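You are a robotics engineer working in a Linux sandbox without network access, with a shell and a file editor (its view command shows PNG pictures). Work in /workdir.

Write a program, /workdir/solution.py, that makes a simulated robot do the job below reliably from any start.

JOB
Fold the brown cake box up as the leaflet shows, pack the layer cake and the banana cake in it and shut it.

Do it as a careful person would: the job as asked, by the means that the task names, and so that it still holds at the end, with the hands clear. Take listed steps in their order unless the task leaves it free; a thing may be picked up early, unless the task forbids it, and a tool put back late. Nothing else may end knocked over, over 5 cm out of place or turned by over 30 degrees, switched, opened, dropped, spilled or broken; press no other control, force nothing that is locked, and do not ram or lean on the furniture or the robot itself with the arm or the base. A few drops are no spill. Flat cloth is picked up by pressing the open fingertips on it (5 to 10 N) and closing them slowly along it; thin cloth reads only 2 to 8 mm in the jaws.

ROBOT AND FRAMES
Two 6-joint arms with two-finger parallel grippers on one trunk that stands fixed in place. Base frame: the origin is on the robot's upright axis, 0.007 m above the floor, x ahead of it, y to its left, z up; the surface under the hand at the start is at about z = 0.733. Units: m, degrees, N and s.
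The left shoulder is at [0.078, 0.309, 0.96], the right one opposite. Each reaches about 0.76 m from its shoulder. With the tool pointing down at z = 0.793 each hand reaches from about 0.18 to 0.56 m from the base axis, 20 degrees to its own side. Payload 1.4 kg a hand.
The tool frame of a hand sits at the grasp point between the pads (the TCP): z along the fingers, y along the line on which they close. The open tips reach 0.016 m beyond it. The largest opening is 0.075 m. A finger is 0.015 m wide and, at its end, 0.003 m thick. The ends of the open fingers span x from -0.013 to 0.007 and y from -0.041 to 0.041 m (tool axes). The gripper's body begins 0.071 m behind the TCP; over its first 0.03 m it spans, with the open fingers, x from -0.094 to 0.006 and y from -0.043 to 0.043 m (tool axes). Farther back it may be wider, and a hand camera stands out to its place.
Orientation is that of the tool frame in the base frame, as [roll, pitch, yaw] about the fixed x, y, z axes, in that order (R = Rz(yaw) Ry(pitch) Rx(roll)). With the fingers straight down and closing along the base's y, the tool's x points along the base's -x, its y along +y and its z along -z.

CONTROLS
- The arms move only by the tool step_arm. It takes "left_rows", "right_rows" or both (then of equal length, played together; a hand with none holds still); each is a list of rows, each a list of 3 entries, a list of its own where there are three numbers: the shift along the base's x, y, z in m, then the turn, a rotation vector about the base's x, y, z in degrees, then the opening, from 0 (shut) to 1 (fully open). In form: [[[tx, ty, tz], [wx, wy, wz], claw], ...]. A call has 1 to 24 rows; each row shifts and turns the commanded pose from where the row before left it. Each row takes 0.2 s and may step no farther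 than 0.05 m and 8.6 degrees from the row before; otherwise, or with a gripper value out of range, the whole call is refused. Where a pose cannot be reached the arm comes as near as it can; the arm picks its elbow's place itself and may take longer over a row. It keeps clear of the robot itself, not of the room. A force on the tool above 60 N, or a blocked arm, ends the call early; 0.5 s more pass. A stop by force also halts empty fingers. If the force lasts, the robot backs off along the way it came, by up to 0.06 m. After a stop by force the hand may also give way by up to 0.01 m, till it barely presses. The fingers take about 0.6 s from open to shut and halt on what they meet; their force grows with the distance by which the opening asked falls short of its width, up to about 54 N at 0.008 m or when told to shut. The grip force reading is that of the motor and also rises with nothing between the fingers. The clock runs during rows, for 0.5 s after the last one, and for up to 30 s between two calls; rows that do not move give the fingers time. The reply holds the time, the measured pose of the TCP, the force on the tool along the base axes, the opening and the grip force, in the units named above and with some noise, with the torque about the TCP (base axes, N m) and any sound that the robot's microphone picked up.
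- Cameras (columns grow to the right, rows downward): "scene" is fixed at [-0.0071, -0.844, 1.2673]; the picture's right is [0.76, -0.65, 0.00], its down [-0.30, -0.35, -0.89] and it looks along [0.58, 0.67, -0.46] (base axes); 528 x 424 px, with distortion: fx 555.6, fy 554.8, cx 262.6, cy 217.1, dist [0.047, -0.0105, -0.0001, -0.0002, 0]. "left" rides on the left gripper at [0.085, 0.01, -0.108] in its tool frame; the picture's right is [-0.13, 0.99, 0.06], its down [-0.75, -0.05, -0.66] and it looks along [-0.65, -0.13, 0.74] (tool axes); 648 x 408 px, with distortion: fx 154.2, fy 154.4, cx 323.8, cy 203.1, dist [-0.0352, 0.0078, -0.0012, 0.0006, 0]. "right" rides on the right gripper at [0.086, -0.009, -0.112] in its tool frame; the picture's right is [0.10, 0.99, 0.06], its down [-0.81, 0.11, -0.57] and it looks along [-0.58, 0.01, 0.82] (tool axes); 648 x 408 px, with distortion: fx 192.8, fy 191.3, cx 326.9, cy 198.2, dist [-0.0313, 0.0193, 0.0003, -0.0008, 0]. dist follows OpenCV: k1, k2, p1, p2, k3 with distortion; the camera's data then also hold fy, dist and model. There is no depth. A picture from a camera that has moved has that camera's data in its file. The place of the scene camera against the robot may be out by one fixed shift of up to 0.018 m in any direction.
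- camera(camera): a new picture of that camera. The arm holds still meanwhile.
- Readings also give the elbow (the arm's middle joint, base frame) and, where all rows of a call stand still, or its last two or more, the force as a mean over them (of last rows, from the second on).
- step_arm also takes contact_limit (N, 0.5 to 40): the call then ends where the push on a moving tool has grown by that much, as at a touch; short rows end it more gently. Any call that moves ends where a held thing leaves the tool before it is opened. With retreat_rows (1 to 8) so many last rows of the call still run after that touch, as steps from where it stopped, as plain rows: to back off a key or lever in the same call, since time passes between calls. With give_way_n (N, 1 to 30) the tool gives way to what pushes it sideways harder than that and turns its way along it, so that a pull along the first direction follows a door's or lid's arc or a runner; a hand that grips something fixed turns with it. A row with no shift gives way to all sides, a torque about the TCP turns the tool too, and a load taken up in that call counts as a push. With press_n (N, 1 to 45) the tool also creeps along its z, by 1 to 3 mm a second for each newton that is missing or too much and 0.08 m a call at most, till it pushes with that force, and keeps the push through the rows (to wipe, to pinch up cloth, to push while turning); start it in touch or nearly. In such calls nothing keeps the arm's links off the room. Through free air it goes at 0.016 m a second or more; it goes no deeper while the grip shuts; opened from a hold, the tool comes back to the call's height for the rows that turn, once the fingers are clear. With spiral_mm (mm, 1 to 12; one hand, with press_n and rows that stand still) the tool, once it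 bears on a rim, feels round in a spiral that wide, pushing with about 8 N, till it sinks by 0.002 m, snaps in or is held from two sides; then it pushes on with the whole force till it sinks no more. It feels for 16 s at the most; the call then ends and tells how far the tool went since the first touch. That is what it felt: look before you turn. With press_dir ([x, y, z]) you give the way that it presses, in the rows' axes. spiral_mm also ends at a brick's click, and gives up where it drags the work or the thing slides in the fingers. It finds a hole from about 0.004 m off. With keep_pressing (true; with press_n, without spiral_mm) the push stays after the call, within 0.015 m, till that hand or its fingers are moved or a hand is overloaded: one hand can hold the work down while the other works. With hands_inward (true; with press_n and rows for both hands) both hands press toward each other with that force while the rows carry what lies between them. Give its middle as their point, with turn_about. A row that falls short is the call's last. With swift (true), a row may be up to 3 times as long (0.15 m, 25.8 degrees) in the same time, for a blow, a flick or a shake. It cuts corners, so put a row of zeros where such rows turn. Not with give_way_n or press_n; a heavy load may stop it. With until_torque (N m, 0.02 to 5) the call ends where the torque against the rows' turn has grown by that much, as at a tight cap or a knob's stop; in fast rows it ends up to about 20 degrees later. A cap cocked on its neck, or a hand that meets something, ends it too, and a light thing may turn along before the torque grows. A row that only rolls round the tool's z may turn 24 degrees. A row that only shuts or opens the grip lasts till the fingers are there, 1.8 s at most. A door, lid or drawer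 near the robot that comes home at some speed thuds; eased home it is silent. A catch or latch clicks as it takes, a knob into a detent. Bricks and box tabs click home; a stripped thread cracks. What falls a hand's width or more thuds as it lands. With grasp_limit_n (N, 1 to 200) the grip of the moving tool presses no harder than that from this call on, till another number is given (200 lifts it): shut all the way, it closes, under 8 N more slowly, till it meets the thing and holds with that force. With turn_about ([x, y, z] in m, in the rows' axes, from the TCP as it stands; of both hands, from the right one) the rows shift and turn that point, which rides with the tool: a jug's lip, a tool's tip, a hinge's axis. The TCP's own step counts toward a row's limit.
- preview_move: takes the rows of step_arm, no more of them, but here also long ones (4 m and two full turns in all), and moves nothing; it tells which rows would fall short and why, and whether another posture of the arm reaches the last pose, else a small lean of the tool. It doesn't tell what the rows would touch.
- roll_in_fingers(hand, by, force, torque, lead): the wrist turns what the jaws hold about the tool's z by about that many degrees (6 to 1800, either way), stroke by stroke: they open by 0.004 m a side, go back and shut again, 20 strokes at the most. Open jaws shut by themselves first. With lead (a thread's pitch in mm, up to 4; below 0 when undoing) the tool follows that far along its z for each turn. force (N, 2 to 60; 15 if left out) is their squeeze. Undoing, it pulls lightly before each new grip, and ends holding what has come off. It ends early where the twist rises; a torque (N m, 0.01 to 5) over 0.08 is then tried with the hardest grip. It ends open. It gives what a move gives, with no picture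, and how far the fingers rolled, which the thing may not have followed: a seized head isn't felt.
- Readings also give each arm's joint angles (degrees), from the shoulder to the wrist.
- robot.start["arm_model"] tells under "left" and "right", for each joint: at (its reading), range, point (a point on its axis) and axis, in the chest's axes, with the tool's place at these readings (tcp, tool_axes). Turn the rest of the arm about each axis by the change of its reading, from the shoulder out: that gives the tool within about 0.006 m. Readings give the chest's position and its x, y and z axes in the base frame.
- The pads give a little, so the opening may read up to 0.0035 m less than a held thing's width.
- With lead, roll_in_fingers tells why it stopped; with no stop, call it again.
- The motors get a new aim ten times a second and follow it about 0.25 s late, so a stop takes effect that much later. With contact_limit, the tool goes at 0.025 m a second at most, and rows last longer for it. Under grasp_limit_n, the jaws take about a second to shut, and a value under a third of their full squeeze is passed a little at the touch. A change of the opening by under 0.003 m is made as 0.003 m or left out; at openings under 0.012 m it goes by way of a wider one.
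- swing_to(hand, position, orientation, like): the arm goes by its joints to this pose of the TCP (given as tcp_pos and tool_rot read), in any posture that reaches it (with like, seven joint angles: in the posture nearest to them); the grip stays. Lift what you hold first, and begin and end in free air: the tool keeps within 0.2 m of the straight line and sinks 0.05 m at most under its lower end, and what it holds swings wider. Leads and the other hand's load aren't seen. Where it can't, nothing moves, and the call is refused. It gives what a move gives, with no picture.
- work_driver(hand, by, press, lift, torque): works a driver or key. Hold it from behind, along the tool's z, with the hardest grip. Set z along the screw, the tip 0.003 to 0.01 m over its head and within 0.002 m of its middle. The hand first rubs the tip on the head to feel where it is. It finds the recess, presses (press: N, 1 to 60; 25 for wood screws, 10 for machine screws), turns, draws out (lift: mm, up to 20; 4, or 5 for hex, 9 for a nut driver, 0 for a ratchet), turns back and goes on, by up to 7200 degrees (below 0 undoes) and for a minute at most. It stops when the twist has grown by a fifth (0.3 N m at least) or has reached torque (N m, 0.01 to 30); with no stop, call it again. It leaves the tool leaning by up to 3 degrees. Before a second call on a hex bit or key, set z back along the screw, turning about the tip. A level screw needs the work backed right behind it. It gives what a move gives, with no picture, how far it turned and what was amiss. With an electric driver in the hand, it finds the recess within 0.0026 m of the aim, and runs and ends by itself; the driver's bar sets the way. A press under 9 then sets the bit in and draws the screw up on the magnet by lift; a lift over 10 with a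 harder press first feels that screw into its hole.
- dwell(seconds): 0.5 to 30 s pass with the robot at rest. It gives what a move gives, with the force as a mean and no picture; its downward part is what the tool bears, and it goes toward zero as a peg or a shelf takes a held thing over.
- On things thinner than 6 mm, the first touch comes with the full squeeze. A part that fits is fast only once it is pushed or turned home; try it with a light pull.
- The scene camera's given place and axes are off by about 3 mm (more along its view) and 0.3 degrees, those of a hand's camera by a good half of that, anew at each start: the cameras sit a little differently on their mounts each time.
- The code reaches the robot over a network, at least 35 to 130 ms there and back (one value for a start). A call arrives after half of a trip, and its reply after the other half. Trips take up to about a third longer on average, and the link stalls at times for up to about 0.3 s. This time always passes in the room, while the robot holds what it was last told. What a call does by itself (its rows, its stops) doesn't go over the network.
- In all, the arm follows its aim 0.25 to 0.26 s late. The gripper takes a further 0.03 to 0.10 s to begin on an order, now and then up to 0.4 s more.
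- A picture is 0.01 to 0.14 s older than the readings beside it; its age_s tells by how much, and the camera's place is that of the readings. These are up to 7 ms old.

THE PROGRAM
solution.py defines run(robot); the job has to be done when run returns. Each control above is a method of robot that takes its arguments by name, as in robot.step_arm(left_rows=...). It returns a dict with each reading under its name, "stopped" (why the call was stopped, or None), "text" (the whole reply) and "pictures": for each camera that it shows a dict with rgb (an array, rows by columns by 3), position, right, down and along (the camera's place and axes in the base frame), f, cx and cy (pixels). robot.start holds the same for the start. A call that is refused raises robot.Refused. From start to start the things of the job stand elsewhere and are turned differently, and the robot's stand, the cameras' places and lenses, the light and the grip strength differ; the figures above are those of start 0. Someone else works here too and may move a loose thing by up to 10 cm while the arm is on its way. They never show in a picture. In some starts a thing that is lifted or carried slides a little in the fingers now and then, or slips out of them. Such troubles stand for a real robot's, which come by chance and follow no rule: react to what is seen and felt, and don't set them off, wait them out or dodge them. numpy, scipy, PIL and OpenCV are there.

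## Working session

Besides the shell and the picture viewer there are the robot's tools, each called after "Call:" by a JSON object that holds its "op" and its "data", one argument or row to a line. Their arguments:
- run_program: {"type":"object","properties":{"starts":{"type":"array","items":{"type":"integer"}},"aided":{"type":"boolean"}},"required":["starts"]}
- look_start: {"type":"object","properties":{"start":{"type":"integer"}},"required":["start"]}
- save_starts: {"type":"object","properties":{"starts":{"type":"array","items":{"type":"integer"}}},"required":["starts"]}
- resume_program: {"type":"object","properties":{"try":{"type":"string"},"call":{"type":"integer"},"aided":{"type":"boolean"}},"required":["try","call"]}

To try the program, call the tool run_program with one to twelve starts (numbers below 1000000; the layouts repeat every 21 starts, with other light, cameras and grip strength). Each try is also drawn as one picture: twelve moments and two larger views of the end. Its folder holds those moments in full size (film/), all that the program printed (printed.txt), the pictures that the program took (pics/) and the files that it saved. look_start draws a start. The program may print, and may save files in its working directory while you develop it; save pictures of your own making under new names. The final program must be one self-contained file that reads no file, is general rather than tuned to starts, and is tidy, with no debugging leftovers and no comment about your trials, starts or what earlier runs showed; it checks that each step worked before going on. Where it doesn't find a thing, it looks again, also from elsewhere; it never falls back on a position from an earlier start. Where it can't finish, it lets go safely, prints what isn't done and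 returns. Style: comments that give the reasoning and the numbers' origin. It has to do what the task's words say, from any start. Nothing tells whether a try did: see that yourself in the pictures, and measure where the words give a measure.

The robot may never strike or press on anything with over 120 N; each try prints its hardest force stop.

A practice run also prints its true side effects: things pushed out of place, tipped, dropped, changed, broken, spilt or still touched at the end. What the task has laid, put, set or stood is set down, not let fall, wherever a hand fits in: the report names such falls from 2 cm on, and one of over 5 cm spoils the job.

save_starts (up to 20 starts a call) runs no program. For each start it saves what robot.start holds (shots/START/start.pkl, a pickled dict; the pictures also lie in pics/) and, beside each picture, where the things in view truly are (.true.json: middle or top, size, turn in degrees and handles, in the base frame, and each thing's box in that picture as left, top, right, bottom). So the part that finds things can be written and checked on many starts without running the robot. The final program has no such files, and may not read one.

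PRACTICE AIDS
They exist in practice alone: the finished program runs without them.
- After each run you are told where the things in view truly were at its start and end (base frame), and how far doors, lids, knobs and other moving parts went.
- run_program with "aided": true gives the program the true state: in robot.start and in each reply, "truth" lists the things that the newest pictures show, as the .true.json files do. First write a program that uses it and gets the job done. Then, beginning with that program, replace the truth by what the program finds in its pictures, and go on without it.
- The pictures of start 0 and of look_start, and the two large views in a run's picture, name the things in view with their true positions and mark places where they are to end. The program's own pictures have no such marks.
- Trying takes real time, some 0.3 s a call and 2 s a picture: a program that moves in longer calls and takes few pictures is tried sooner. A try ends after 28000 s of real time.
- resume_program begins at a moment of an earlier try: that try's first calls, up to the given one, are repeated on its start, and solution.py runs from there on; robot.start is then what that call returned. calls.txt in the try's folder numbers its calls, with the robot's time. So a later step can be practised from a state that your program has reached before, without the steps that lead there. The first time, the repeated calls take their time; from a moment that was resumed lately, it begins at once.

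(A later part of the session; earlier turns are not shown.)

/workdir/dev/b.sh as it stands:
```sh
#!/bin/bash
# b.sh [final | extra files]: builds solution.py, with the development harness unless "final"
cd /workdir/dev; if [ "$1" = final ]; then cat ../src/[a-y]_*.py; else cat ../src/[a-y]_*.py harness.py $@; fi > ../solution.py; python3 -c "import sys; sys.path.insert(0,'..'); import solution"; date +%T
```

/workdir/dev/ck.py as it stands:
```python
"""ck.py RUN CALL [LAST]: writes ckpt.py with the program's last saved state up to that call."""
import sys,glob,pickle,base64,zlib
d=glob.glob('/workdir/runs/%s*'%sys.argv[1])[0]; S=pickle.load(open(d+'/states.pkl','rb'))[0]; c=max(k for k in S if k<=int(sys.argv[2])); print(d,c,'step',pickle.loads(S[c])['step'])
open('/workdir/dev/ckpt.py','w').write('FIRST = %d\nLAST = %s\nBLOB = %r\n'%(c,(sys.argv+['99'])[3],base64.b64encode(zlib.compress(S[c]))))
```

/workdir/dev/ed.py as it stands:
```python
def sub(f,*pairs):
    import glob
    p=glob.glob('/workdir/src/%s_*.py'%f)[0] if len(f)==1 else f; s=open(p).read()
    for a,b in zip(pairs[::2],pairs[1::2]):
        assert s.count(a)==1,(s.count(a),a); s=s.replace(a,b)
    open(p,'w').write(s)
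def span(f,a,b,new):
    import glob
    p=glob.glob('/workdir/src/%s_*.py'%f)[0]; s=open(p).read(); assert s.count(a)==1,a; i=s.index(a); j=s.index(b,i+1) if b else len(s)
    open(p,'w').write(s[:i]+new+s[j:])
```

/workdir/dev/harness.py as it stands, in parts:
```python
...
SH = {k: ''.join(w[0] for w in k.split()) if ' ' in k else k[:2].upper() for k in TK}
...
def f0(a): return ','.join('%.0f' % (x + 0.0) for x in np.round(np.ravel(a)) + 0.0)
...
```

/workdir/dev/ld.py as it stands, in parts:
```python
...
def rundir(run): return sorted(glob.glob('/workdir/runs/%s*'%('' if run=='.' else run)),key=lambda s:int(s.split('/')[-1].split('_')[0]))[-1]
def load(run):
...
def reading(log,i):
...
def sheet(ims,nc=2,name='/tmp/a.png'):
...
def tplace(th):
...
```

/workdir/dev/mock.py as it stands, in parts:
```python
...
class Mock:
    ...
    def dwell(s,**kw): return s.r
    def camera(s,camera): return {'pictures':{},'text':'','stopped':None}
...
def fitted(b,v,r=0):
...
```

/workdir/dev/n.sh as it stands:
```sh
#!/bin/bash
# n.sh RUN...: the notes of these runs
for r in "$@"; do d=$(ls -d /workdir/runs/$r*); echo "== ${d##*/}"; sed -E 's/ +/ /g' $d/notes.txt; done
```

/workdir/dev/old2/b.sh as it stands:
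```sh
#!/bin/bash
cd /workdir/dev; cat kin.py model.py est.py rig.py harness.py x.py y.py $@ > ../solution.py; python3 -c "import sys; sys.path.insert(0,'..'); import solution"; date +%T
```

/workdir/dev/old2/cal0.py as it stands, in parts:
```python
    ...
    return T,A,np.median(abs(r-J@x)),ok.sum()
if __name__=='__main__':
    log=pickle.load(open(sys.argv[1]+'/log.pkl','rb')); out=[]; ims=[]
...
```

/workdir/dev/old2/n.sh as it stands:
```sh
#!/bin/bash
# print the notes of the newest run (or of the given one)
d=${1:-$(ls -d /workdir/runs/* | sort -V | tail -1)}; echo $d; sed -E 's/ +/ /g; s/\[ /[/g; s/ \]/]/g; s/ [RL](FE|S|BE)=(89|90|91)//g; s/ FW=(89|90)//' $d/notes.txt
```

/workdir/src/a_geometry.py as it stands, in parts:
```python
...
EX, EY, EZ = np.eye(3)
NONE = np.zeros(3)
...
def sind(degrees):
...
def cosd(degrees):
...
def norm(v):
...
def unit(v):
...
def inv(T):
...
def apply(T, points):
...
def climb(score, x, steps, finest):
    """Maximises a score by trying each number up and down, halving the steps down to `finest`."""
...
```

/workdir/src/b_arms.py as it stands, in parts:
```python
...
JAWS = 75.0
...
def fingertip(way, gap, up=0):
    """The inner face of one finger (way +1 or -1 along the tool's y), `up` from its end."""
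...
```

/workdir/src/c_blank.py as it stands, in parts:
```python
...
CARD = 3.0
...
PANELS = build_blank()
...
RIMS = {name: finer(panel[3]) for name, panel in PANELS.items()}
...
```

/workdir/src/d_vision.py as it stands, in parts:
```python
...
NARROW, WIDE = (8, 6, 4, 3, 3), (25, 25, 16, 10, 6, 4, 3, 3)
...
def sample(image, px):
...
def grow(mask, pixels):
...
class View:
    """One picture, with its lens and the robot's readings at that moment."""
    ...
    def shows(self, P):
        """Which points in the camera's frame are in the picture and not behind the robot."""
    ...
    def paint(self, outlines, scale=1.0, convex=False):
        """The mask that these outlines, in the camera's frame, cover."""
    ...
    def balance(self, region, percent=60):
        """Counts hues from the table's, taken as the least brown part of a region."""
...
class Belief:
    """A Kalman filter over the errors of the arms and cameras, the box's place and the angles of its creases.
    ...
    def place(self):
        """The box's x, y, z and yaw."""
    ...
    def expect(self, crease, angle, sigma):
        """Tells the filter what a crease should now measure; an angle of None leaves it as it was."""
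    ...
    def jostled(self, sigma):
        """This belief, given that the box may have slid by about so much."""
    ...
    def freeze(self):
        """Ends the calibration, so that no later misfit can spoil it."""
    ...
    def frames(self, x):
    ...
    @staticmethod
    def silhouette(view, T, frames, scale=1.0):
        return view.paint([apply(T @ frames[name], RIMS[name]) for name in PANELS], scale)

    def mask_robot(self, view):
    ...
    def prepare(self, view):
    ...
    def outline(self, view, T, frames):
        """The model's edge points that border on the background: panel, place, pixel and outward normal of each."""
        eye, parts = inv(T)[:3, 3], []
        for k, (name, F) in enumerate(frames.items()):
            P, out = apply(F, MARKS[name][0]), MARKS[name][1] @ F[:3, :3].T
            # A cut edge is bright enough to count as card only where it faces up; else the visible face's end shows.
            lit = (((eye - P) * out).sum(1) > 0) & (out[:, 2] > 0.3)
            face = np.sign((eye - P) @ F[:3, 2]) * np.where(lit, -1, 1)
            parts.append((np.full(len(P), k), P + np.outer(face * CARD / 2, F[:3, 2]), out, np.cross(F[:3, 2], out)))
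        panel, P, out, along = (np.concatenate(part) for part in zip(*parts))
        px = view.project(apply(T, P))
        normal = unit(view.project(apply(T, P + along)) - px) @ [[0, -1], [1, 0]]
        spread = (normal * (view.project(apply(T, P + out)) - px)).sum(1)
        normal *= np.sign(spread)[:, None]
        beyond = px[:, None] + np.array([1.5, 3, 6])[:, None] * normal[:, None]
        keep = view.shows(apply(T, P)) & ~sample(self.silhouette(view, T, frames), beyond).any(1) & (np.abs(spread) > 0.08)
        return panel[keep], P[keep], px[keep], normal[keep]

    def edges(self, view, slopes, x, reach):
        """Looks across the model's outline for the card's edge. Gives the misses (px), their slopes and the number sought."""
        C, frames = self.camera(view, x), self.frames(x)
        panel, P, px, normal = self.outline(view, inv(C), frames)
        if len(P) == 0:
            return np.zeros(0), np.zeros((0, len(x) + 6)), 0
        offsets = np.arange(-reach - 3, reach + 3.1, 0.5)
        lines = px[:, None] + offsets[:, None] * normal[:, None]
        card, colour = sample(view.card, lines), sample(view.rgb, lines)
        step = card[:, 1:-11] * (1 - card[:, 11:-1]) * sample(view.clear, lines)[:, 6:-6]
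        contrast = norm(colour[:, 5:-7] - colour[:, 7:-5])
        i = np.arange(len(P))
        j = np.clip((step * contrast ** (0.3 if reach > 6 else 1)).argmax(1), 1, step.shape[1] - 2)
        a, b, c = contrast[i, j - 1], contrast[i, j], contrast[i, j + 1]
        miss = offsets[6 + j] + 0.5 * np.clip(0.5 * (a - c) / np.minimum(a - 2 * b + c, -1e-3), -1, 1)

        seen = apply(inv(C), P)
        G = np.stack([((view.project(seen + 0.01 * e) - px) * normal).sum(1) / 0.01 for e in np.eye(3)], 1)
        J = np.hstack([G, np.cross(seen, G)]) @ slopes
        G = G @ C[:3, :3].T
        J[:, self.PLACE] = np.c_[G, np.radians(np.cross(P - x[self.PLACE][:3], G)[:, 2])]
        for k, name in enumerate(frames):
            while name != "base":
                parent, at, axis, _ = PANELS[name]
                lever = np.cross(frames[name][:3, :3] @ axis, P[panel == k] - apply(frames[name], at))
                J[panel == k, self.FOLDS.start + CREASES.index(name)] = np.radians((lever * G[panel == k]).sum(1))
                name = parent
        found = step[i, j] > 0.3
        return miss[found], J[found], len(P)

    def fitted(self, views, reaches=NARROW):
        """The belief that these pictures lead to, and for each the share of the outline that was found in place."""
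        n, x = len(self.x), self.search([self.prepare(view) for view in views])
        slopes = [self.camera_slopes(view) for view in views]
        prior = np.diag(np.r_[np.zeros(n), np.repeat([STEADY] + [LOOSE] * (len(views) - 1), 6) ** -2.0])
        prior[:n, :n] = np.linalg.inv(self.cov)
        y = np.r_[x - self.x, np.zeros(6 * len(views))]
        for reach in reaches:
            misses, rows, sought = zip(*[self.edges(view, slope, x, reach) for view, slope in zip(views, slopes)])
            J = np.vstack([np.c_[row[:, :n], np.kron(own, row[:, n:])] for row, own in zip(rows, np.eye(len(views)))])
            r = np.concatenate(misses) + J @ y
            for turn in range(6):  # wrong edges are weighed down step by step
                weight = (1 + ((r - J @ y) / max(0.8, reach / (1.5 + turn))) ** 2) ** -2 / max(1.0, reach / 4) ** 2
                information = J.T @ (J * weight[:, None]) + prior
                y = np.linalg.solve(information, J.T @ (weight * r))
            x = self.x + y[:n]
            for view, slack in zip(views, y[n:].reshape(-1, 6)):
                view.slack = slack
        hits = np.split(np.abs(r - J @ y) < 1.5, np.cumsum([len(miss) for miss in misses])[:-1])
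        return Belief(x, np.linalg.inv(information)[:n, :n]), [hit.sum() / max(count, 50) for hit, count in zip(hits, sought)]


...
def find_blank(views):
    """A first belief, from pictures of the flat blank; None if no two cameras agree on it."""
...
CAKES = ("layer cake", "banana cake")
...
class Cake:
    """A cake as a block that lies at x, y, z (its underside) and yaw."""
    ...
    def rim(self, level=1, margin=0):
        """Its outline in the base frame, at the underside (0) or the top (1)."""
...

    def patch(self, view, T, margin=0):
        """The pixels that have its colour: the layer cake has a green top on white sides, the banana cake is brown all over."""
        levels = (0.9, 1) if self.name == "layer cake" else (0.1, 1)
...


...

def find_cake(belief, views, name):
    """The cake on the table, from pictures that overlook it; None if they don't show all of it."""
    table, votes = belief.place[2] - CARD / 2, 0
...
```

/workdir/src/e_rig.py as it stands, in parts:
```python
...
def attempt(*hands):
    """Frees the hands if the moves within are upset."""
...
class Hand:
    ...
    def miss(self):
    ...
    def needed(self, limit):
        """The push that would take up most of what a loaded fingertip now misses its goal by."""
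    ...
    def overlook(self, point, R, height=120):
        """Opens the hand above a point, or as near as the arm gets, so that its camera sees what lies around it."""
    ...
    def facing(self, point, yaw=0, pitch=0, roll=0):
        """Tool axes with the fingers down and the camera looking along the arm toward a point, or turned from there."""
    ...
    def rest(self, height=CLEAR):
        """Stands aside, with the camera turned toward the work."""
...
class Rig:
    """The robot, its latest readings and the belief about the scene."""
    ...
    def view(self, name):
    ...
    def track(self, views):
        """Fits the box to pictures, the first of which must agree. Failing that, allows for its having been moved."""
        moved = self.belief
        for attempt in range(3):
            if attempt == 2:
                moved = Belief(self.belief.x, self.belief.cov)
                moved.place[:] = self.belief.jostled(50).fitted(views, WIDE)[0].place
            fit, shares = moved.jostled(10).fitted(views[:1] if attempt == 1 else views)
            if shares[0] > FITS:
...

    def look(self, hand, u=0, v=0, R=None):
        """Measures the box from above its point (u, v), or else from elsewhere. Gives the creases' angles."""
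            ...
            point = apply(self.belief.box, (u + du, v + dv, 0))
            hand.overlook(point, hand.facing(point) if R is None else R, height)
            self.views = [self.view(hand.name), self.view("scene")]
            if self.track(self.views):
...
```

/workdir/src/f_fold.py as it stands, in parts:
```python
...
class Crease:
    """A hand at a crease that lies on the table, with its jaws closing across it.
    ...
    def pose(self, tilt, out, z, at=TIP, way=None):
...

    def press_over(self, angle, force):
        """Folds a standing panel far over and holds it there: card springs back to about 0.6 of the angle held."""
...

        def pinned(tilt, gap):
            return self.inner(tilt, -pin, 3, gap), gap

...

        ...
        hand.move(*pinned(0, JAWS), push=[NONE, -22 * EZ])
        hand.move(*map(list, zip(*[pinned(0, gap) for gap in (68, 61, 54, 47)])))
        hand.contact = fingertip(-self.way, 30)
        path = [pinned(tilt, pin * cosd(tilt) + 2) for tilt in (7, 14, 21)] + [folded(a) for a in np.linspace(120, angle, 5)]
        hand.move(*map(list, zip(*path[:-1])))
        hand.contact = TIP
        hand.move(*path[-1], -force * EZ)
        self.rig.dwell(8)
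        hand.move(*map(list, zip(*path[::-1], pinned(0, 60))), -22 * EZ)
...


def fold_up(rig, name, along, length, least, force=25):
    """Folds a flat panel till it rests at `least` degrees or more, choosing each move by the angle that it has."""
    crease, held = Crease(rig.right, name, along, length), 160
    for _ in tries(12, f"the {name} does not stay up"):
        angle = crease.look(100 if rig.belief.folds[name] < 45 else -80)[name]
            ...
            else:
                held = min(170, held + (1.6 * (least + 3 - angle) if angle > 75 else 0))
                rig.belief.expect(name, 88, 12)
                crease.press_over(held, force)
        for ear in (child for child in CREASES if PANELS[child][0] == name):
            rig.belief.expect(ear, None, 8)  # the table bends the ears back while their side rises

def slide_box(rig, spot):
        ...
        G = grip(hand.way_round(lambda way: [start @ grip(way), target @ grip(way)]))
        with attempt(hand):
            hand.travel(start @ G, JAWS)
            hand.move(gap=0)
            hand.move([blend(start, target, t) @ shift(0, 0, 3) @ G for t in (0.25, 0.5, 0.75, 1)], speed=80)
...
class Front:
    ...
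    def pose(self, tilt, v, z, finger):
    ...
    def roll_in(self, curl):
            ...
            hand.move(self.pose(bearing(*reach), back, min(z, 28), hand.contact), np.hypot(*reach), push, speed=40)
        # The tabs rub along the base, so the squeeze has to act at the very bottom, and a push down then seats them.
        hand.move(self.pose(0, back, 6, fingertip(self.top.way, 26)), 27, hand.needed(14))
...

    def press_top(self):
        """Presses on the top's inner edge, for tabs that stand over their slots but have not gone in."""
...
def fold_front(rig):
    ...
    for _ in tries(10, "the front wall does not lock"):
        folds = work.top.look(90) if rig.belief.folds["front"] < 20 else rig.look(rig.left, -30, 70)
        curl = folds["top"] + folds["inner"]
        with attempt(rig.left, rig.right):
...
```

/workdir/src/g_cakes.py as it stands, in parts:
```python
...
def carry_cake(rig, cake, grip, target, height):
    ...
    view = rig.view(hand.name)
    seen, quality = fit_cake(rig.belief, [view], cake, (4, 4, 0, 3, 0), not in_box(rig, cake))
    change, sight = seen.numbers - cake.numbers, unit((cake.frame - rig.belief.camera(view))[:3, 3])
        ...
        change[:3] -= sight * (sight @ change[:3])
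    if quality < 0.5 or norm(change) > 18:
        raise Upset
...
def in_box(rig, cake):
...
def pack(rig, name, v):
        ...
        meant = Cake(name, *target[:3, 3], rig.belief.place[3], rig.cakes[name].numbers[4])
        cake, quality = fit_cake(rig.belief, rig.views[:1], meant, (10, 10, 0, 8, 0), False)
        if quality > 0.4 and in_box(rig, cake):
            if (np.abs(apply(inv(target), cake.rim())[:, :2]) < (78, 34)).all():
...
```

View /tmp/a.png

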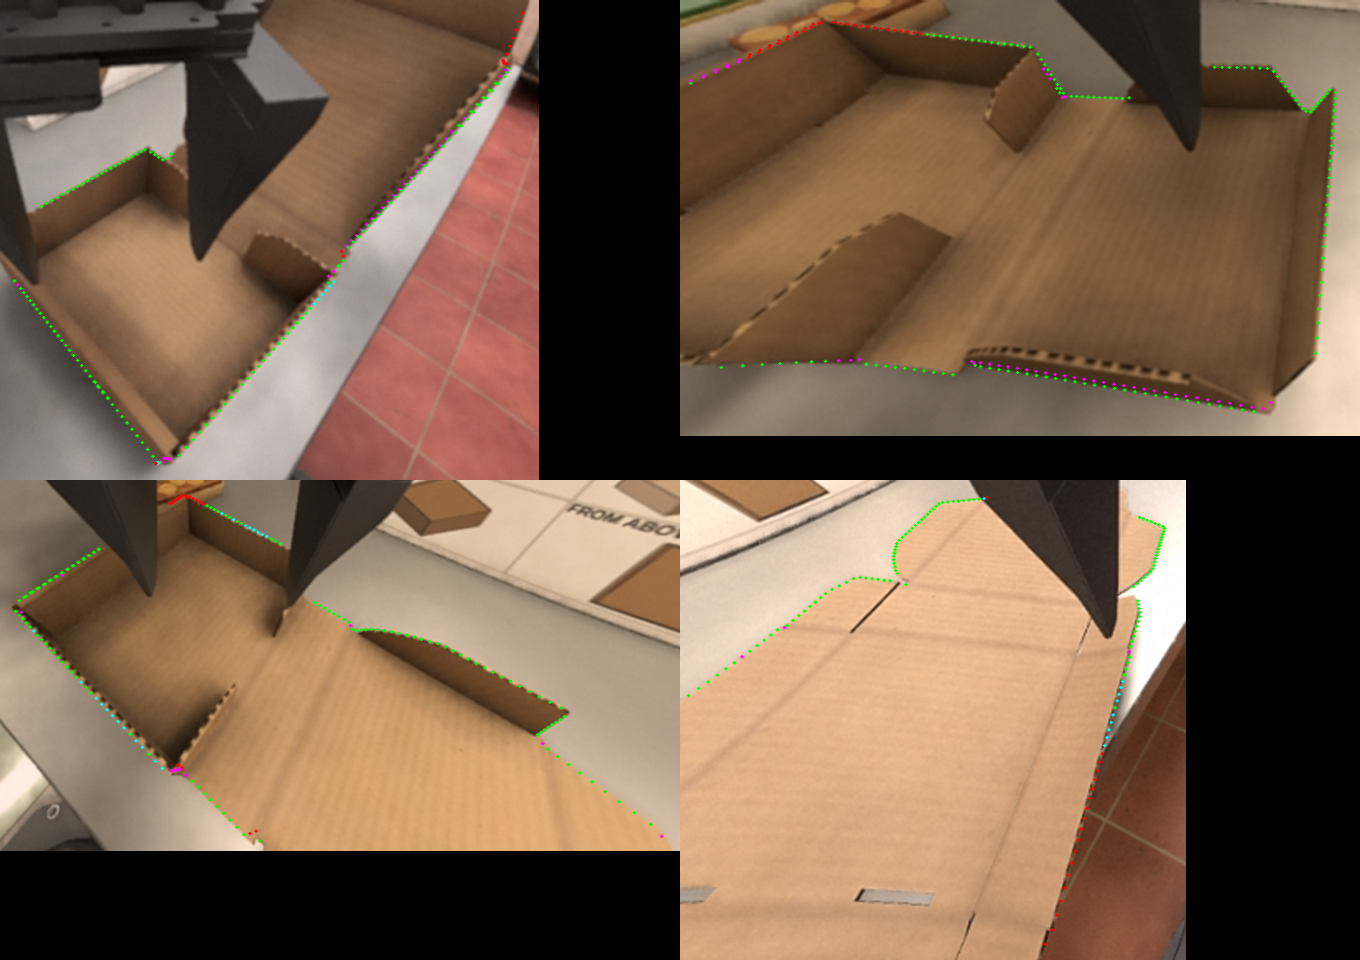

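```bash
cd /workdir/dev && python3 - <<'E'
from ed import *
sub('d','''    def silhouette(view, T, frames, scale=1.0):
        return view.paint([apply(T @ frames[name], RIMS[name]) for name in PANELS], scale)''','''    def silhouette(view, T, frames, scale=1.0, faces=(0,)):
        return view.paint([apply(T @ frames[name], RIMS[name] + z * EZ) for name in PANELS for z in faces], scale)''',
'''        beyond = px[:, None] + np.array([1.5, 3, 6])[:, None] * normal[:, None]
        keep = view.shows(apply(T, P)) & ~sample(self.silhouette(view, T, frames), beyond).any(1) & (np.abs(spread) > 0.08)
''','''        beyond = px[:, None] + np.array([1.5, 3, 6])[:, None] * normal[:, None]
        covered = sample(self.silhouette(view, T, frames, faces=(-CARD / 2, CARD / 2)), beyond).any(1)
        end_on = np.abs((unit(eye - P) * along).sum(1)) > 0.93
        keep = view.shows(apply(T, P)) & ~covered & ~end_on & (np.abs(spread) > 0.08)
''','''        return miss[found], J[found], len(P)
''','''        against_brown = ~found & (card.min(1) > 0.3)  # there no edge can be told, so these count less
        return miss[found], J[found], len(P) - 0.6 * against_brown.sum()
''','np.abs(r - J @ y) < 1.5','np.abs(r - J @ y) < 1.8')
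E
cat > t_track.py <<'E'
"""t_track.py every move RUN...: tracks recorded looks from displaced priors"""
from ld import *
from multiprocessing import Pool
cv2.setNumThreads(1)
every,move=int(sys.argv[1]),float(sys.argv[2]); SH=[]; f0=Belief.fitted
def f1(*a,**k): r=f0(*a,**k); SH.append(r[1]); return r
Belief.fitted=f1
def one(run):
    L=load(run); K=pickle.load(open(rundir(run)+'/states.pkl','rb'))[1]; rng=np.random.default_rng(1); out=[]
    for c in [c for c in K if 'scene' in L[c][2].get('pictures',{}) and L[c-1][0]=='camera'][::-every][::-1]:
        def go(d):
            vs=[View(n,p,reading(L,i)) for i in (c-1,c) for n,p in L[i][2]['pictures'].items()]
            rig=Rig.__new__(Rig); rig.belief=Belief(*K[c]); rig.belief.place[:]+=d; SH.clear(); ok=rig.track(vs); return ok,rig.belief.place,'/'.join('%d'%(100*s) for s in SH[-1])
        ok,p,s=go(0)
        if move:
            a=rng.uniform(0,360); r=rng.uniform(.3,1)*move; ok,p2,s=go(np.array([r*cosd(a),r*sind(a),0,rng.uniform(-1,1)*move/5])); e=abs(p2-p).max()
            out.append('.' if ok and e<5 else '[%d %s%s e%d]'%(c,'WRONG ' if ok else '',s,e))
        else: out.append(s.split('/')[0]+('' if ok else 'FAIL@%d'%c))
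    return run+' '+' '.join(out)
with Pool(2) as P: print(*P.map(one,sys.argv[3:]),sep='\n')
E
export OMP_NUM_THREADS=1; time python3 t_track.py 1 0 044_start5 044_start0 044_start7; time python3 t_track.py 1 100 044_start5 044_start0 044_start7
```

```text
044_start5 100 98 100 95 93 98 98 97 94 96 95 92 92 100 95 87 91 97 92 92 92 94 95 96 92 94 84 100 100 100 98 97 97 98 98 98 89 92 85 89 84 90 88 89 90 83 89 89
044_start0 96 93 100 93 96 96 98 96 97 97 96 93 96 97 97 97 96 97
044_start7 100 98 93 96 99 95 99 92 98 97 97 97 94 94 96 96 95 98 99 99 100
044_start5 . . . . . . . . . . . . . . . . . . . . . . . . . . . . . . . . . . . [562 0/14 e55] . . . . . . . . . . . .
044_start0 . . . . . . . . . . . . . . . . . .
044_start7 . . . . . . . . . . . . . . . . . . . . .
real	0m8.220s
user	0m14.286s
sys	0m0.336s

real	0m17.582s
user	0m32.709s
sys	0m0.323s
```

```bash
cd /workdir/dev && python3 - <<'E'
from ld import *
L=load('044_start5'); S,K=pickle.load(open(rundir('044_start5')+'/states.pkl','rb')); ims=[]
for c in (657,680):
    b=Belief(*K[692]); v=b.prepare(View('left',L[c-1][2]['pictures']['left'],reading(L,c-1)))
    light=np.log(v.rgb.sum(-1)+24); g=cv2.morphologyEx(light,cv2.MORPH_GRADIENT,np.ones((3,3)))
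    for a in (v.lens['rgb'][...,::-1],128+900*(v.hue[...,0]+.7*v.hue[...,1]),300*(v.hue[...,0]-v.hue[...,1]),1500*g):
        a=np.clip(a,0,255).astype(np.uint8)[40:300,150:450][::-1,::-1]; ims.append(a if a.ndim==3 else np.dstack([a]*3))
sheet(ims,4)
E
```

```text
(no output)
```

View /tmp/a.png

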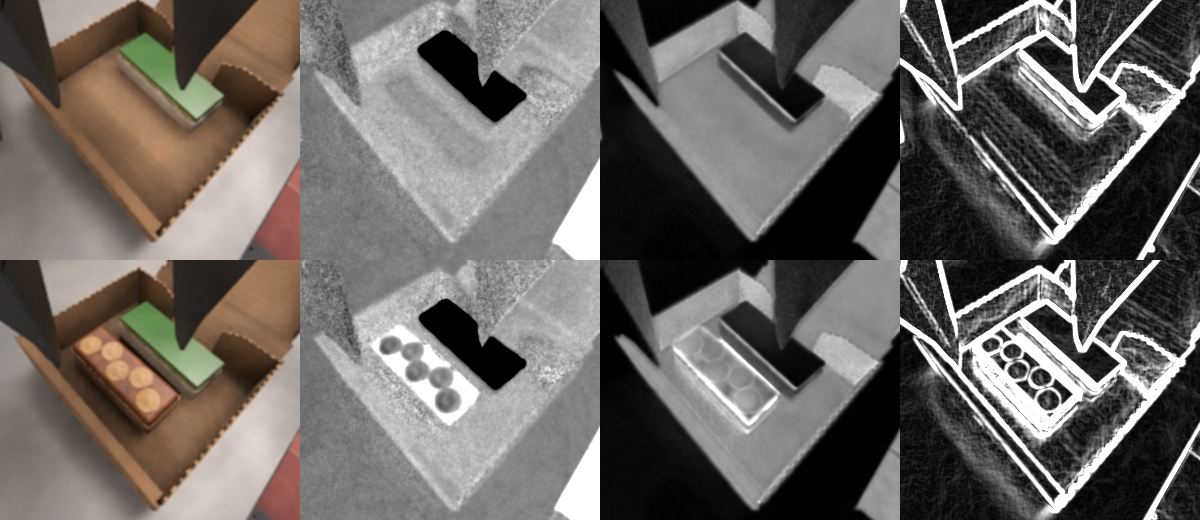

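```bash
cd /workdir/dev && python3 - <<'E'
from ed import *
span('d','    def patch(self, view, T, margin=0):','def find_cake','''    def patch(self, view, T, margin=0, boxed=False):
        """The pixels by which it is known: its top, and the banana cake's brown sides too unless they are seen against card."""
        levels = (0.9, 1) if boxed or self.name == "layer cake" else (0.1, 1)
        return view.paint([apply(T, np.vstack([self.rim(level, margin) for level in levels]))], convex=True)


def cake_votes(name, view, boxed=False):
    """1 where a pixel has the cake's colour, -1 where it has the ground's. The line is drawn at a third of its depth of hue."""
    red, blue = view.hue[..., 0], view.hue[..., 1]
    if name == "layer cake":  # green
        depth = np.minimum(-red - 0.09, -red - blue - 0.12)
    elif boxed:  # only its crust is redder than card, so the slices within are filled in
        crust = cv2.GaussianBlur(red + 0.7 * blue - 0.05, (0, 0), 1) - (1 - view.clear)
        depth = cv2.morphologyEx(np.float32(crust), cv2.MORPH_CLOSE, cv2.getStructuringElement(cv2.MORPH_ELLIPSE, (45, 45)))
    else:  # brown
        depth = np.minimum(red - blue - 0.18, red)
    return np.float32(np.clip(depth / 0.04, -1, 1) * view.clear)


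def fit_cake(belief, views, cake, steps=(10, 10, 0, 8, 3), boxed=False):
    """The cake moved to where the pictures show it, and how well it stands out there (up to 1)."""
    cameras, votes = [inv(belief.camera(view)) for view in views], []
    for view, T in zip(views, cameras):
        belief.mask_robot(view)
        box = belief.silhouette(view, T, belief.frames(belief.x))
        view.clear *= box if boxed else 1 - grow(box, 2)
        view.balance(cake.patch(view, T, 50) - cake.patch(view, T, 15), 100)
        votes.append(cake_votes(cake.name, view, boxed))

    def total(images, numbers, margin=0):
        patches = [Cake(cake.name, *numbers).patch(view, T, margin, boxed) for view, T in zip(views, cameras)]
        return sum(image[patch > 0].sum() for image, patch in zip(images, patches))

    found = climb(lambda numbers: total(votes, numbers) * (1 - ((numbers[4] - 100) / 30) ** 2), cake.numbers, steps, 0.4)
    clear = [view.clear for view in views]
    inside = total(votes, found) / max(total(clear, found), 150)
    around = (total(votes, found, 12) - total(votes, found)) / max(total(clear, found, 12) - total(clear, found), 100)
    return Cake(cake.name, *found), min(inside, -around)


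''')
sub('g','not in_box(rig, cake))','in_box(rig, cake))','(10, 10, 0, 8, 0), False)','(10, 10, 0, 8, 0), True)')
span('f','    def press_over(self, angle, force):','        def pinned','''    def press_over(self, angle, held, force):
        """Folds a standing panel far over and holds it there, so that it springs back less."""
        # The farther in the inner finger stands, the longer the outer one's lever can be at a tilt of 28 degrees.
        hand, pin = self.hand, min(60, JAWS - 9 - self.length * cosd(angle))
        lever, inward = 0.49 * pin, -(self.rig.belief.box @ self.frame)[:3, 0]

''')
sub('f','''for gap in (68, 61, 54, 47)])))''','''for gap in np.linspace(JAWS, pin + 4, 5)[1:]])))''','np.linspace(120, angle, 5)','np.linspace(120, held, 5)',
'''        hand.move(*path[-1], -force * EZ)
''','''        hand.move(*path[-1], force * (0.12 * inward - EZ))  # straight down, the finger would slide off the slope
''','''    crease, held = Crease(rig.right, name, along, length), 160
''','''    # Card held for 8 s springs back to 0.64 of the angle, less 7 degrees; under load the hand falls 4 degrees short.
    crease, held = Crease(rig.right, name, along, length), (least + 3 + 7) / 0.64 + 4
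''','''                held = min(170, held + (1.6 * (least + 3 - angle) if angle > 75 else 0))
                rig.belief.expect(name, 88, 12)
                crease.press_over(held, force)
''','''                rig.belief.expect(name, 88, 12)
                crease.press_over(angle, held, force)
                held = min(172, held + 3)
''')
span('f','        # The tabs rub along the base','    def press_top','''        # The tabs rub along the base and have to lift the inner wall by their length. So the squeeze acts at the very
        # bottom, and rocking the jaws keeps their friction from holding the wall down.
        for z in (12, 3, 3):
            hand.move(self.pose(0, back, z, fingertip(self.top.way, 33)), 33, hand.needed(25))
        for _ in range(4):
            hand.move(self.pose(0, back, 4, fingertip(self.top.way, 14)), 0, -2 * EZ)
            hand.move([self.pose(tilt, back, 4, fingertip(self.top.way, 12)) for tilt in (8, 0)], speed=30)
            self.rig.dwell(2)
            if hand.width < 3 * CARD + 2:
                break
            hand.move(gap=hand.width + 8)
        else:
            hand.move(gap=JAWS)
            raise Upset
        hand.move(push=-35 * EZ, grasp_limit_n=20)  # the pads drag the tabs down into their slots
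        self.rig.dwell(2)
        hand.move(push=NONE)
        hand.move(gap=JAWS, grasp_limit_n=200)

''')
sub('f','''        folds = work.top.look(90) if rig.belief.folds["front"] < 20 else rig.look(rig.left, -30, 70)
''','''        if rig.belief.folds["front"] < 20:
            folds = work.top.look(90)
        else:
            rig.right.rest()
            folds = rig.look(rig.left, -30, 70)
''')
sub('e','''            hand.overlook(point, hand.facing(point) if R is None else R, height)
''','''            with attempt(hand):
                hand.overlook(point, hand.facing(point) if R is None else R, height)
''','''        for attempt in range(3):
            if attempt == 2:''','''        for turn in range(3):
            if turn == 2:''','if attempt == 1 else','if turn == 1 else')
E
python3 - <<'E'
from ld import *
for run in ('044_start5','044_start0','044_start7'):
    L=load(run); S,K=pickle.load(open(rundir(run)+'/states.pkl','rb')); Q=[]; f0=fit_cake
    def fit_cake(*a): r=f0(*a); Q.append(round(100*r[1])); return r
    for c in [c for c in K if 'left' in L[c][2]['pictures']][:6]:
        i0=max(i for i in range(c) if L[i][0]=='camera'); vs=[View('left',L[i][2]['pictures']['left'],reading(L,i)) for i in (i0,c)]
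        for n in CAKES: Q.clear(); r=find_cake(Belief(*K[c]),vs,n); print(c,n[0],sorted(Q)[::-1][:4],r and r.numbers[[0,1,4]].round(),end='; ')
    fit_cake=f0; print()
L=load('044_start5'); S,K=pickle.load(open(rundir('044_start5')+'/states.pkl','rb'))
for c in (628,657,680):
    b=Belief(*K[692]); v=b.prepare(View('left',L[c-1][2]['pictures']['left'],reading(L,c-1)))
    for n,y in zip(CAKES,(-36,24)):
        k,q=fit_cake(b,[v],Cake(n,*apply(b.box,(0,y,1.5)),b.place[3],95),(10,10,0,8,0),True); print(c,n,q,apply(inv(b.box),k.numbers[:3]),k.numbers[3])
E
python3 ck.py 044_start7 340 && ./b.sh ckpt.py
```

```text
37 l [] [439. 306.  93.]; 37 b [] [642. 123.  93.]; 62 l [] [438. 305.  92.]; 62 b [] [610. 129.  96.]; 81 l [] [598. 238.  95.]; 81 b [] [596. 131.  97.]; 269 l [] [598. 239.  96.]; 269 b [] [595. 132.  94.]; 632 l [] [598. 239.  96.]; 632 b [] [595. 132.  94.]; 661 l [] None; 661 b [] [595. 133.  94.]; 
37 l [] [716. 141. 100.]; 37 b [] [472. 201. 101.]; 64 l [] [600. 120.  96.]; 64 b [] [473. 202. 100.]; 90 l [] [600. 120.  98.]; 90 b [] [603. 234. 100.]; 
37 l [] [498. 300.  96.]; 37 b [] [518. 164.  98.]; 56 l [] [498. 300.  98.]; 56 b [] [594. 132.  99.]; 77 l [] [598. 234. 100.]; 77 b [] [595. 131.  99.]; 264 l [] [598. 236. 100.]; 264 b [] [595. 132.  99.]; 
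628 layer cake 0.0 [  52.2 -134.8    1.5] -33.28957350444399
628 banana cake 0.0 [181.3 -31.9   1.5] 46.71042649555601
657 layer cake 0.84932977 [  3.8 -38.4   1.5] -3.2895735044439887
657 banana cake 0.0 [ 142.9 -102.8    1.5] 62.71042649555601
680 layer cake 0.82737654 [  1.9 -37.8   1.5] -2.7895735044439887
680 banana cake 0.5083611 [ 8.8 21.7  1.5] 0.7104264955560113
/workdir/runs/044_start7 336 step 4
12:45:16
```

```bash
cd /workdir/dev && python3 - <<'E'
from ed import *
sub('g','if quality > 0.4 and in_box','if quality > 0.25 and in_box','if quality < 0.5 or norm(change) > 18','if quality < 0.3 or norm(change) > 18')
import ld
from ld import *
Q=[]; f0=fit_cake
def fc(*a): r=f0(*a); Q.append(round(100*r[1])); return r
ld.fit_cake=fc
for run in ('044_start5','044_start0','044_start7'):
    L=load(run); S,K=pickle.load(open(rundir(run)+'/states.pkl','rb'))
    for c in [c for c in K if 'left' in L[c][2]['pictures']][:7:2]:
        i0=max(i for i in range(c) if L[i][0]=='camera'); vs=[View('left',L[i][2]['pictures']['left'],reading(L,i)) for i in (i0,c)]
        for n in CAKES: Q.clear(); r=find_cake(Belief(*K[c]),vs,n); print(c,n[0],*sorted(Q)[::-1][:4],end='; ')
    print()
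E
./b.sh ckpt.py
```

```text
37 l 84 84 84 84; 37 b 90 90 83 83; 81 l 96 96 96 96; 81 b 84 84 84 84; 632 l 89 89 89 89; 632 b 87 87 83 83; 684 l 0 0 0 0; 684 b 63 52 52 44; 
37 l 90 90 90 90; 37 b 92 92 92 92; 90 l 77 77 77 77; 90 b 96 96 96 96; 
37 l 94 94 94 94; 37 b 96 96 96 96; 77 l 90 90 90 90; 77 b 93 93 93 93; 
12:45:35
```

Call:
{"op": "resume_program", "data": {
  "try": "044_start7",
  "call": 336,
  "aided": true
}}

```text
start 7: the program ran to its end; ended at 1172 s after 418 calls; force stops 0; side effects: none; picture: runs/045_start7/film.png
truly, at the start (base frame, m): brown cake box middle [0.389, -0.125, 0.747], turned 179.0 degrees; layer cake middle [0.504, 0.298, 0.761], turned 3.0 degrees; brown cake box inside top [0.389, -0.127, 0.749], turned 179.0 degrees; banana cake middle [0.524, 0.162, 0.761], turned 166.0 degrees; brown cake box right side middle [0.271, -0.123, 0.747], turned to -0.0 degrees (shut 90.0, open 0.0); brown cake box right front ear middle [0.274, -0.015, 0.747], turned to -0.0 degrees (shut 90.0, open 0.0); brown cake box right back ear middle [0.269, -0.23, 0.747], turned to 0.0 degrees (shut 90.0, open 0.0); brown cake box front wall middle [0.392, -0.017, 0.747], turned to -0.0 degrees (shut 90.0, open 0.0); brown cake box wall top middle [0.392, 0.013, 0.747], turned to -0.0 degrees (shut 90.0, open 0.0); brown cake box inner wall middle [0.393, 0.042, 0.747], turned to -0.0 degrees (shut 90.0, open 0.0); brown cake box back wall middle [0.387, -0.234, 0.747], turned to -0.0 degrees (shut 90.0, open 0.0); brown cake box right lid wing middle [0.277, -0.337, 0.747], turned to 0.0 degrees (shut 90.0, open 0.0); brown cake box left side middle [0.507, -0.128, 0.747], turned to 0.0 degrees (shut 90.0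, open 0.0); brown cake box left front ear middle [0.51, -0.021, 0.747], turned to -0.0 degrees (shut 90.0, open 0.0); brown cake box lid middle [0.384, -0.337, 0.747], turned to 0.0 degrees (shut 90.0, open 0.0); brown cake box left back ear middle [0.505, -0.236, 0.747], turned to 0.0 degrees (shut 90.0, open 0.0)
truly, at the end (base frame, m): brown cake box middle [0.481, 0.003, 0.747], turned 177.0 degrees; brown cake box wall top middle [0.486, 0.081, 0.801], turned to 80.6 degrees (shut 90.0, open 0.0); brown cake box front wall middle [0.486, 0.084, 0.774], turned to 89.5 degrees (shut 90.0, open 0.0); brown cake box inner wall middle [0.485, 0.077, 0.776], turned to 98.5 degrees (shut 90.0, open 0.0); brown cake box right side middle [0.39, 0.008, 0.774], turned to 89.9 degrees (shut 90.0, open 0.0); brown cake box right lid wing middle [0.396, 0.003, 0.777], turned to 95.3 degrees (shut 90.0, open 0.0); brown cake box right back ear middle [0.415, -0.072, 0.774], turned to 89.5 degrees (shut 90.0, open 0.0); brown cake box lid middle [0.481, -0.004, 0.798], turned to 94.2 degrees (shut 90.0, open 0.0); brown cake box back wall middle [0.477, -0.08, 0.774], turned to 87.8 degrees (shut 90.0, open 0.0); brown cake box left side middle [0.573, -0.002, 0.774], turned to 89.9 degrees (shut 90.0, open 0.0); leaflet middle [0.765, -0.344, 0.879], turned -92.0 degrees
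truly, parts that move: brown cake box right side turns from 90 (shut) to 0 (open) degrees: -0 at the start, -0 to 150.5 on the way, 89.9 at the end; brown cake box right front ear turns from 90 (shut) to 0 (open) degrees: -0 at the start, -36 to 148.9 on the way, 89.6 at the end; brown cake box right back ear turns from 90 (shut) to 0 (open) degrees: 0 at the start, -36.3 to 153.5 on the way, 89.5 at the end; brown cake box front wall turns from 90 (shut) to 0 (open) degrees: -0 at the start, -2 to 90.5 on the way, 89.5 at the end; brown cake box wall top turns from 90 (shut) to 0 (open) degrees: -0 at the start, -0.1 to 98 on the way, 80.6 at the end; brown cake box inner wall turns from 90 (shut) to 0 (open) degrees: -0 at the start, -0 to 107.9 on the way, 98.5 at the end; brown cake box back wall turns from 90 (shut) to 0 (open) degrees: -0 at the start, -0.4 to 90.5 on the way, 87.8 at the end; brown cake box right lid wing turns from 90 (shut) to 0 (open) degrees: 0 at the start, 0 to 160.9 on the way, 95.3 at the end
The box is folded, packed and shut.
```

```bash
cd /workdir; dev/n.sh 045
```

```text
== 045_start7
[392] <341 99,98 0,-1,0 TO~14> swing_up: ffe=90 FR=90 TO=61 IN=21 LEFT LEFT roll_in: TO=76 IN=103 {388 heard: click, click} TO=80 IN=99 #4 done
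[462] <398 100,97 0,1,0> stroke: fw=19 <413 100,96 2,2,1> stroke: fw=32 <428 100,97 1,2,1> LEFT (fw=115) stand_up: fw=65 <446 99,96 0,2,0> (fw=165) press_over: fw=98 <462 99,96 0,1,0> 
[473] <473 93,96 2,3,0> box465,-2,748,0
[531] <476 100,85 -1,2,0> stroke: nw=17 <488 100,87 -1,2,0> stroke: nw=23 <500 100,86 2,1,0 nw~27> (nw=112) stand_up: nw=63 <515 97,88 0,2,0> (nw=161) press_over: nw=96 <531 95,89 0,1,0> 
[581] <534 93,88 1,-1,0> stroke: FL=17 <547 93,87 1,1,0> stroke: FL=29 <562 91,89 0,2,0> LEFT LEFT (FL=117 box476,4,748,-1) stand_up: FL=66 <581 88,87 -1,0,0> 
[581] #5 done
[616] hold_front: (LI=16 FL=102) lift_by_flap: LI=3 FL=66 <596 80,86 2,1,0 BA~11> push_lid: BA=9 LI=18 () stand_back_wall: <616 98,78 10,-5,-1 BA~42> LI=6 #6 done
[642] <619 96,79 12,-3,-1 BA~41> <619 lay q0 -78,-368,-26> <627 lay q92 13,-5,0> carry_cake: BA=41 lay479,-33,764,0 <642 97,86 13,-1,0> <642 lay q72 14,-2,1> #7 done
[687] <645 93,85 13,-2,0> <645 ban q0 -4,-22,-83> <652 ban q93 10,-3,-1> carry_cake: ban487,27,764,0 <667 91,99 13,-2,0> <667 ban q16 13,5,5> <671 no ban> <673 no ban> <676 no ban> <681 ban q15 467,235,-19> UPSET( carry_cake@681) <687 91,98 13,-2,-1> <687 ban q27 14,0,-1> #8 done
[751] <690 94,98 11,-3,0> hold_front: push_lid: BA=90 LI=17 () stand_back_wall: push_lid: LI=57 tuck_flap: BA=87 LI=81 FL=93 lay484,-35,764,0 ban494,26,764,0 (LI=94 FL=86) press_home: <751 88,100 4,-2,0 LI~90 FL~81> #9 done
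[754] END cpu 13
```

```bash
cd /workdir/dev && ls ../runs/045_start7/film; cat > t_cal.py <<'E'
from ld import *
def views(L,idx): return [View(n,p,reading(L,i)) for i in idx for n,p in L[i][2]['pictures'].items()]
def recal(L):
    r=L[0][2]; b=find_blank([View(n,r['pictures'][n],r) for n in ('scene','right','left')])
    for v in views(L,[i for i in range(34) if L[i][0]=='camera']): b,s=b.fitted([v],WIDE); print(v.name[0],v.q[v.name].round(),(v.slack*100).round()) if v.name=='left' else 0
    return b
if __name__=='__main__':
  L=load('044_start7'); b=recal(L); print(b.x[:22],np.sqrt(np.diag(b.cov))[:22],sep='\n')
  L2=load('045_start7'); K=pickle.load(open(rundir('045_start7')+'/states.pkl','rb'))[1]
  for c in (341,581,596,619,690,751):
    for v in views(L2,(c-1,c)):
        f,s=Belief(*K[c]).jostled(10).fitted([v]); P=apply(inv(f.camera(v)),f.place[:3]); J=np.zeros((3,len(b.x)))
        for i in range(50): x=b.x.copy(); x[i]+=.01; J[:,i]=(apply(b.camera(v,x),P)-apply(b.camera(v),P))/.01
        J[:,50:53]=-np.eye(3); th={x['name'].replace('brown cake box ',''):x for x in L2[c][2]['truth']}
        print(c,v.name,f.place-tplace(th),np.sqrt(np.diag(J@b.cov@J.T)),(v.slack*100).round(),v.q[v.name].round() if v.name!='scene' else '')
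E
python3 t_cal.py; python3 pic.py 045 666l 750l 751s f11
```

```text
00_0s.png
01_67s.png
02_116s.png
03_236s.png
04_378s.png
05_635s.png
06_720s.png
07_829s.png
08_900s.png
09_1016s.png
10_1088s.png
11_1172s.png
l [-44.  30.  85.  52.  -1.  -1.] [-43.  -4.   1.   7.   4.  42.]
l [-52.  36.  88.  48. -26. -83.] [-7. 15. 13. 11. -5. 12.]
l [-33.  27. 104.  25.  29. -38.] [-33. -12. -20. -11.  -4.  20.]
l [-48.  24. 105.  16.  -1.  -3.] [  0.  -3.   4.  10. -14.  38.]
l [-43.  36.  89.  48.  25.  77.] [-15. -21. -15.   0.   5.  26.]
l [-64.  27. 114.  18. -32.  29.] [-6.  9. -7. -6.  5. 10.]
l [-48.  50.  72.  68.  -1.  -2.] [-36. -15. -14.  -5.   5.  20.]
[-0.4  0.4 -2.1  4.8  0.9  0.6 12.4  7.5 -2.2  1.3  0.2 -0.2  1.1 -2.3  3.1  0.   0.   0.  -0.5 -0.1  1.3  0.1]
[0.9 0.6 0.7 0.5 0.2 0.3 3.7 3.4 3.6 0.3 0.2 0.9 0.6 0.7 0.9 0.1 0.1 0.2 0.4 0.5 0.4 0.2]
341 left [-7.8  0.3  2.2 -0.1] [1.2 1.2 1. ] [ 0. -2. -2. -2.  3.  0.] [-14.  39.  78.  58.  -1. -15.]
341 scene [-7.2  4.1  2.2 -0.2] [1.6 1.7 1.6] [ 0. -9. -5.  8.  0. -0.] 
581 right [-8.5  3.3  1.2  0.1] [1.6 0.9 2.2] [-0.  1.  1.  0.  7. -0.] [10. 63. 35. 84. -0. 10.]
581 scene [-8.9  1.   1.2  0.1] [1.6 1.7 1.6] [-0. -2. -2.  0. -0. -0.] 
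596 right [-5.7  3.1  1.2 -0.5] [1.5 0.9 1.8] [ 1.  2.  1. -1.  5. -0.] [ 4. 47. 65. 70. -0. -0.]
596 scene [-10.   -0.1   1.2  -0.4] [1.6 1.7 1.6] [-0.  4.  3. -3.  1. -2.] 
619 left [ 4.1 -0.1  2.2 -0.8] [1.3 1.3 1.6] [-1.  7.  4.  2.  1. -0.] [-34.  63.  33.  79.  -1.  -3.]
619 scene [-7.8  0.1  2.2  0.5] [1.6 1.7 1.6] [ 2.  0.  1. -1.  2. -1.] 
690 left [ 3.7 -1.   2.2 -0.4] [1.3 1.2 1.5] [ 0. 13.  9.  4.  3.  0.] [-32.  61.  38.  77.  -1.  -3.]
690 scene [-7.8  0.2  2.2  0.3] [1.6 1.7 1.6] [ 2. -1.  1.  1.  2. -1.] 
751 left [-4.5  0.8  2.2 -0. ] [1.2 1.2 1.3] [ 0. 14. 10.  6. -2. -1.] [-18.  50.  59.  67.  -0.  -3.]
751 scene [-8.2 -0.8  2.2  0.3] [1.6 1.7 1.5] [ 0.  4.  3. -0.  0.  0.] 
```

View /tmp/a.png

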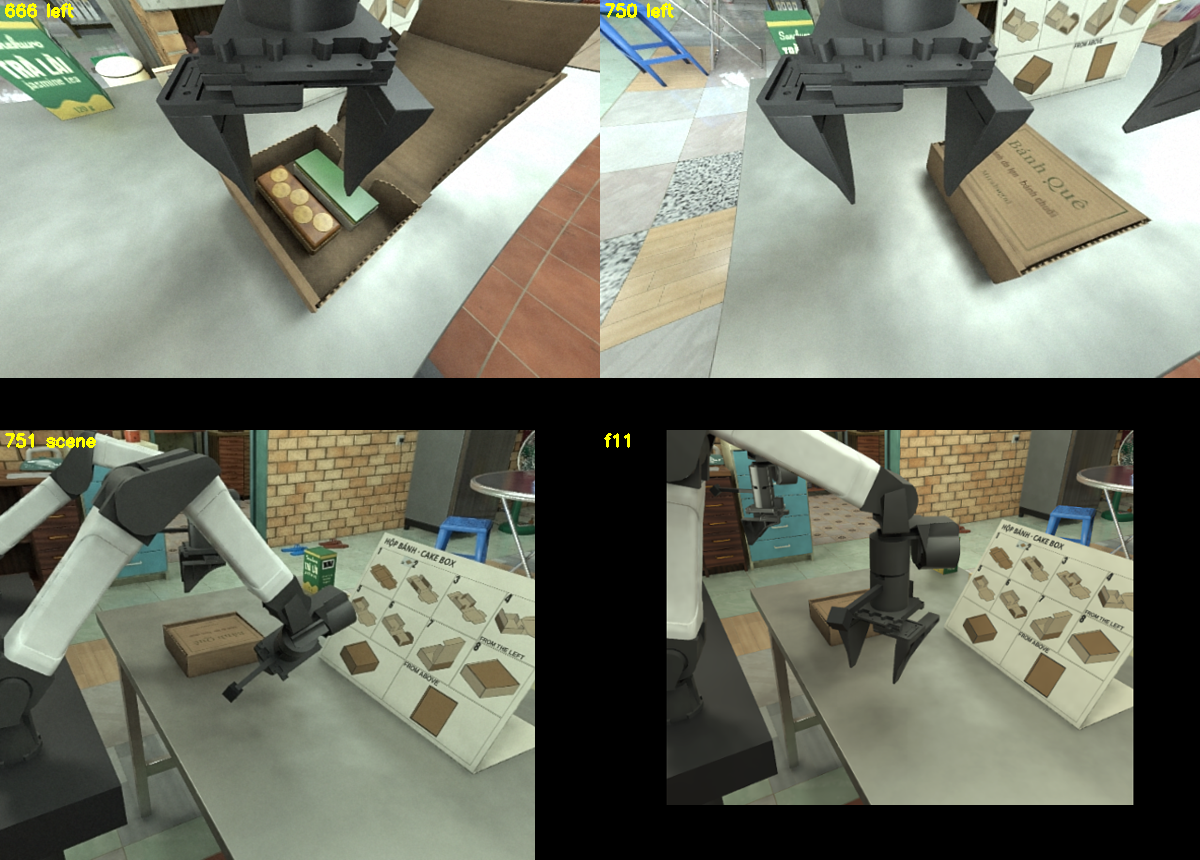

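```bash
cd /workdir/dev && cat > t_cal.py <<'E'
from ld import *
def views(L,idx): return [View(n,p,reading(L,i)) for i in idx for n,p in L[i][2]['pictures'].items()]
def recal(L,mode):
    r=L[0][2]; v0=[View(n,r['pictures'][n],r) for n in ('scene','right','left')]; b=find_blank(v0)
    if mode: p=b.place.copy(); b=Belief(); b.place[:]=p; b=b.fitted(v0[:1],WIDE)[0]
    sl=[]
    for v in views(L,[i for i in range(34) if L[i][0]=='camera']): b,s=b.fitted([v],WIDE); sl.append(int(100*norm(v.slack)))
    print(' slack',*sl); b.freeze(); return b
for r1,r2,cs in (('044_start7','045_start7',(341,581,596,619,690,751)),('044_start5','044_start5',(85,345,591,605,625,654))):
  L=load(r1); L2=load(r2); K=pickle.load(open(rundir(r2)+'/states.pkl','rb'))[1]
  for mode in (0,1):
    b=recal(L,mode); print(b.x[:22]); o=[]
    for c in cs:
      for v in views(L2,(c-1,c) if c==cs[-1] else (c-1,)):
        k=Belief(*K[c]); k.x[:50]=b.x[:50]; k.x[52]=b.x[52]
        f,s=k.jostled(10).fitted([v]); th={x['name'].replace('brown cake box ',''):x for x in L2[c][2]['truth']}
        o.append('%s %s'%(v.name[0],(f.place-tplace(th))[:2].round()))
    print(*o)
E
python3 t_cal.py
```

```text
 slack 60 26 46 42 40 18 46 9 6 7 16 6 16 24
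[-0.4  0.4 -2.1  4.8  0.9  0.6 12.4  7.5 -2.2  1.3  0.2 -0.2  1.1 -2.3  3.1  0.   0.   0.  -0.5 -0.1  1.3  0.1]
l [ 6. -1.] r [-5. -6.] r [-3. -6.] l [ 9. -4.] l [ 8. -4.] l [1. 2.] s [-5. -9.]
 slack 1 7 10 11 12 21 17 1 7 6 13 6 12 21
[ 0.4 -0.6  0.1  5.   1.   2.  11.2  1.4 -4.9  0.3 -0.3  0.1  0.3 -0.6  0.2 -0.1  0.1  0.1  0.1  0.1  0.6 -0.2]
l [-7.  1.] r [-8.  3.] r [-5.  2.] l [4. 1.] l [3. 0.] l [-5.  2.] s [-8. -2.]
 slack 5 10 12 13 16 8 20 5 5 11 11 10 9 23
[-1.1 -0.9  0.4  3.3 -3.8  0.   4.3 -2.3 -0.8  0.3  0.2 -0.2  0.1  0.6  2.8 -0.1  0.1  0.1  0.   0.1  0.3 -0.3]
r [-8.  6.] l [-9.  3.] r [-11.   2.] r [-8.  3.] l [-1. -1.] l [1. 1.] s [-9.  5.]
 slack 1 10 8 9 17 6 22 1 5 5 4 6 9 20
[-0.8 -1.  -0.1  3.4 -4.3  0.4  1.4 -1.5 -3.5 -0.   0.6 -0.2 -0.1  0.7  3.8  0.   0.1  0.1  0.   0.1  0.8 -0.2]
r [-7.  9.] l [-9.  6.] r [-10.   4.] r [-7.  5.] l [-0.  2.] l [1. 4.] s [-9.  6.]
```

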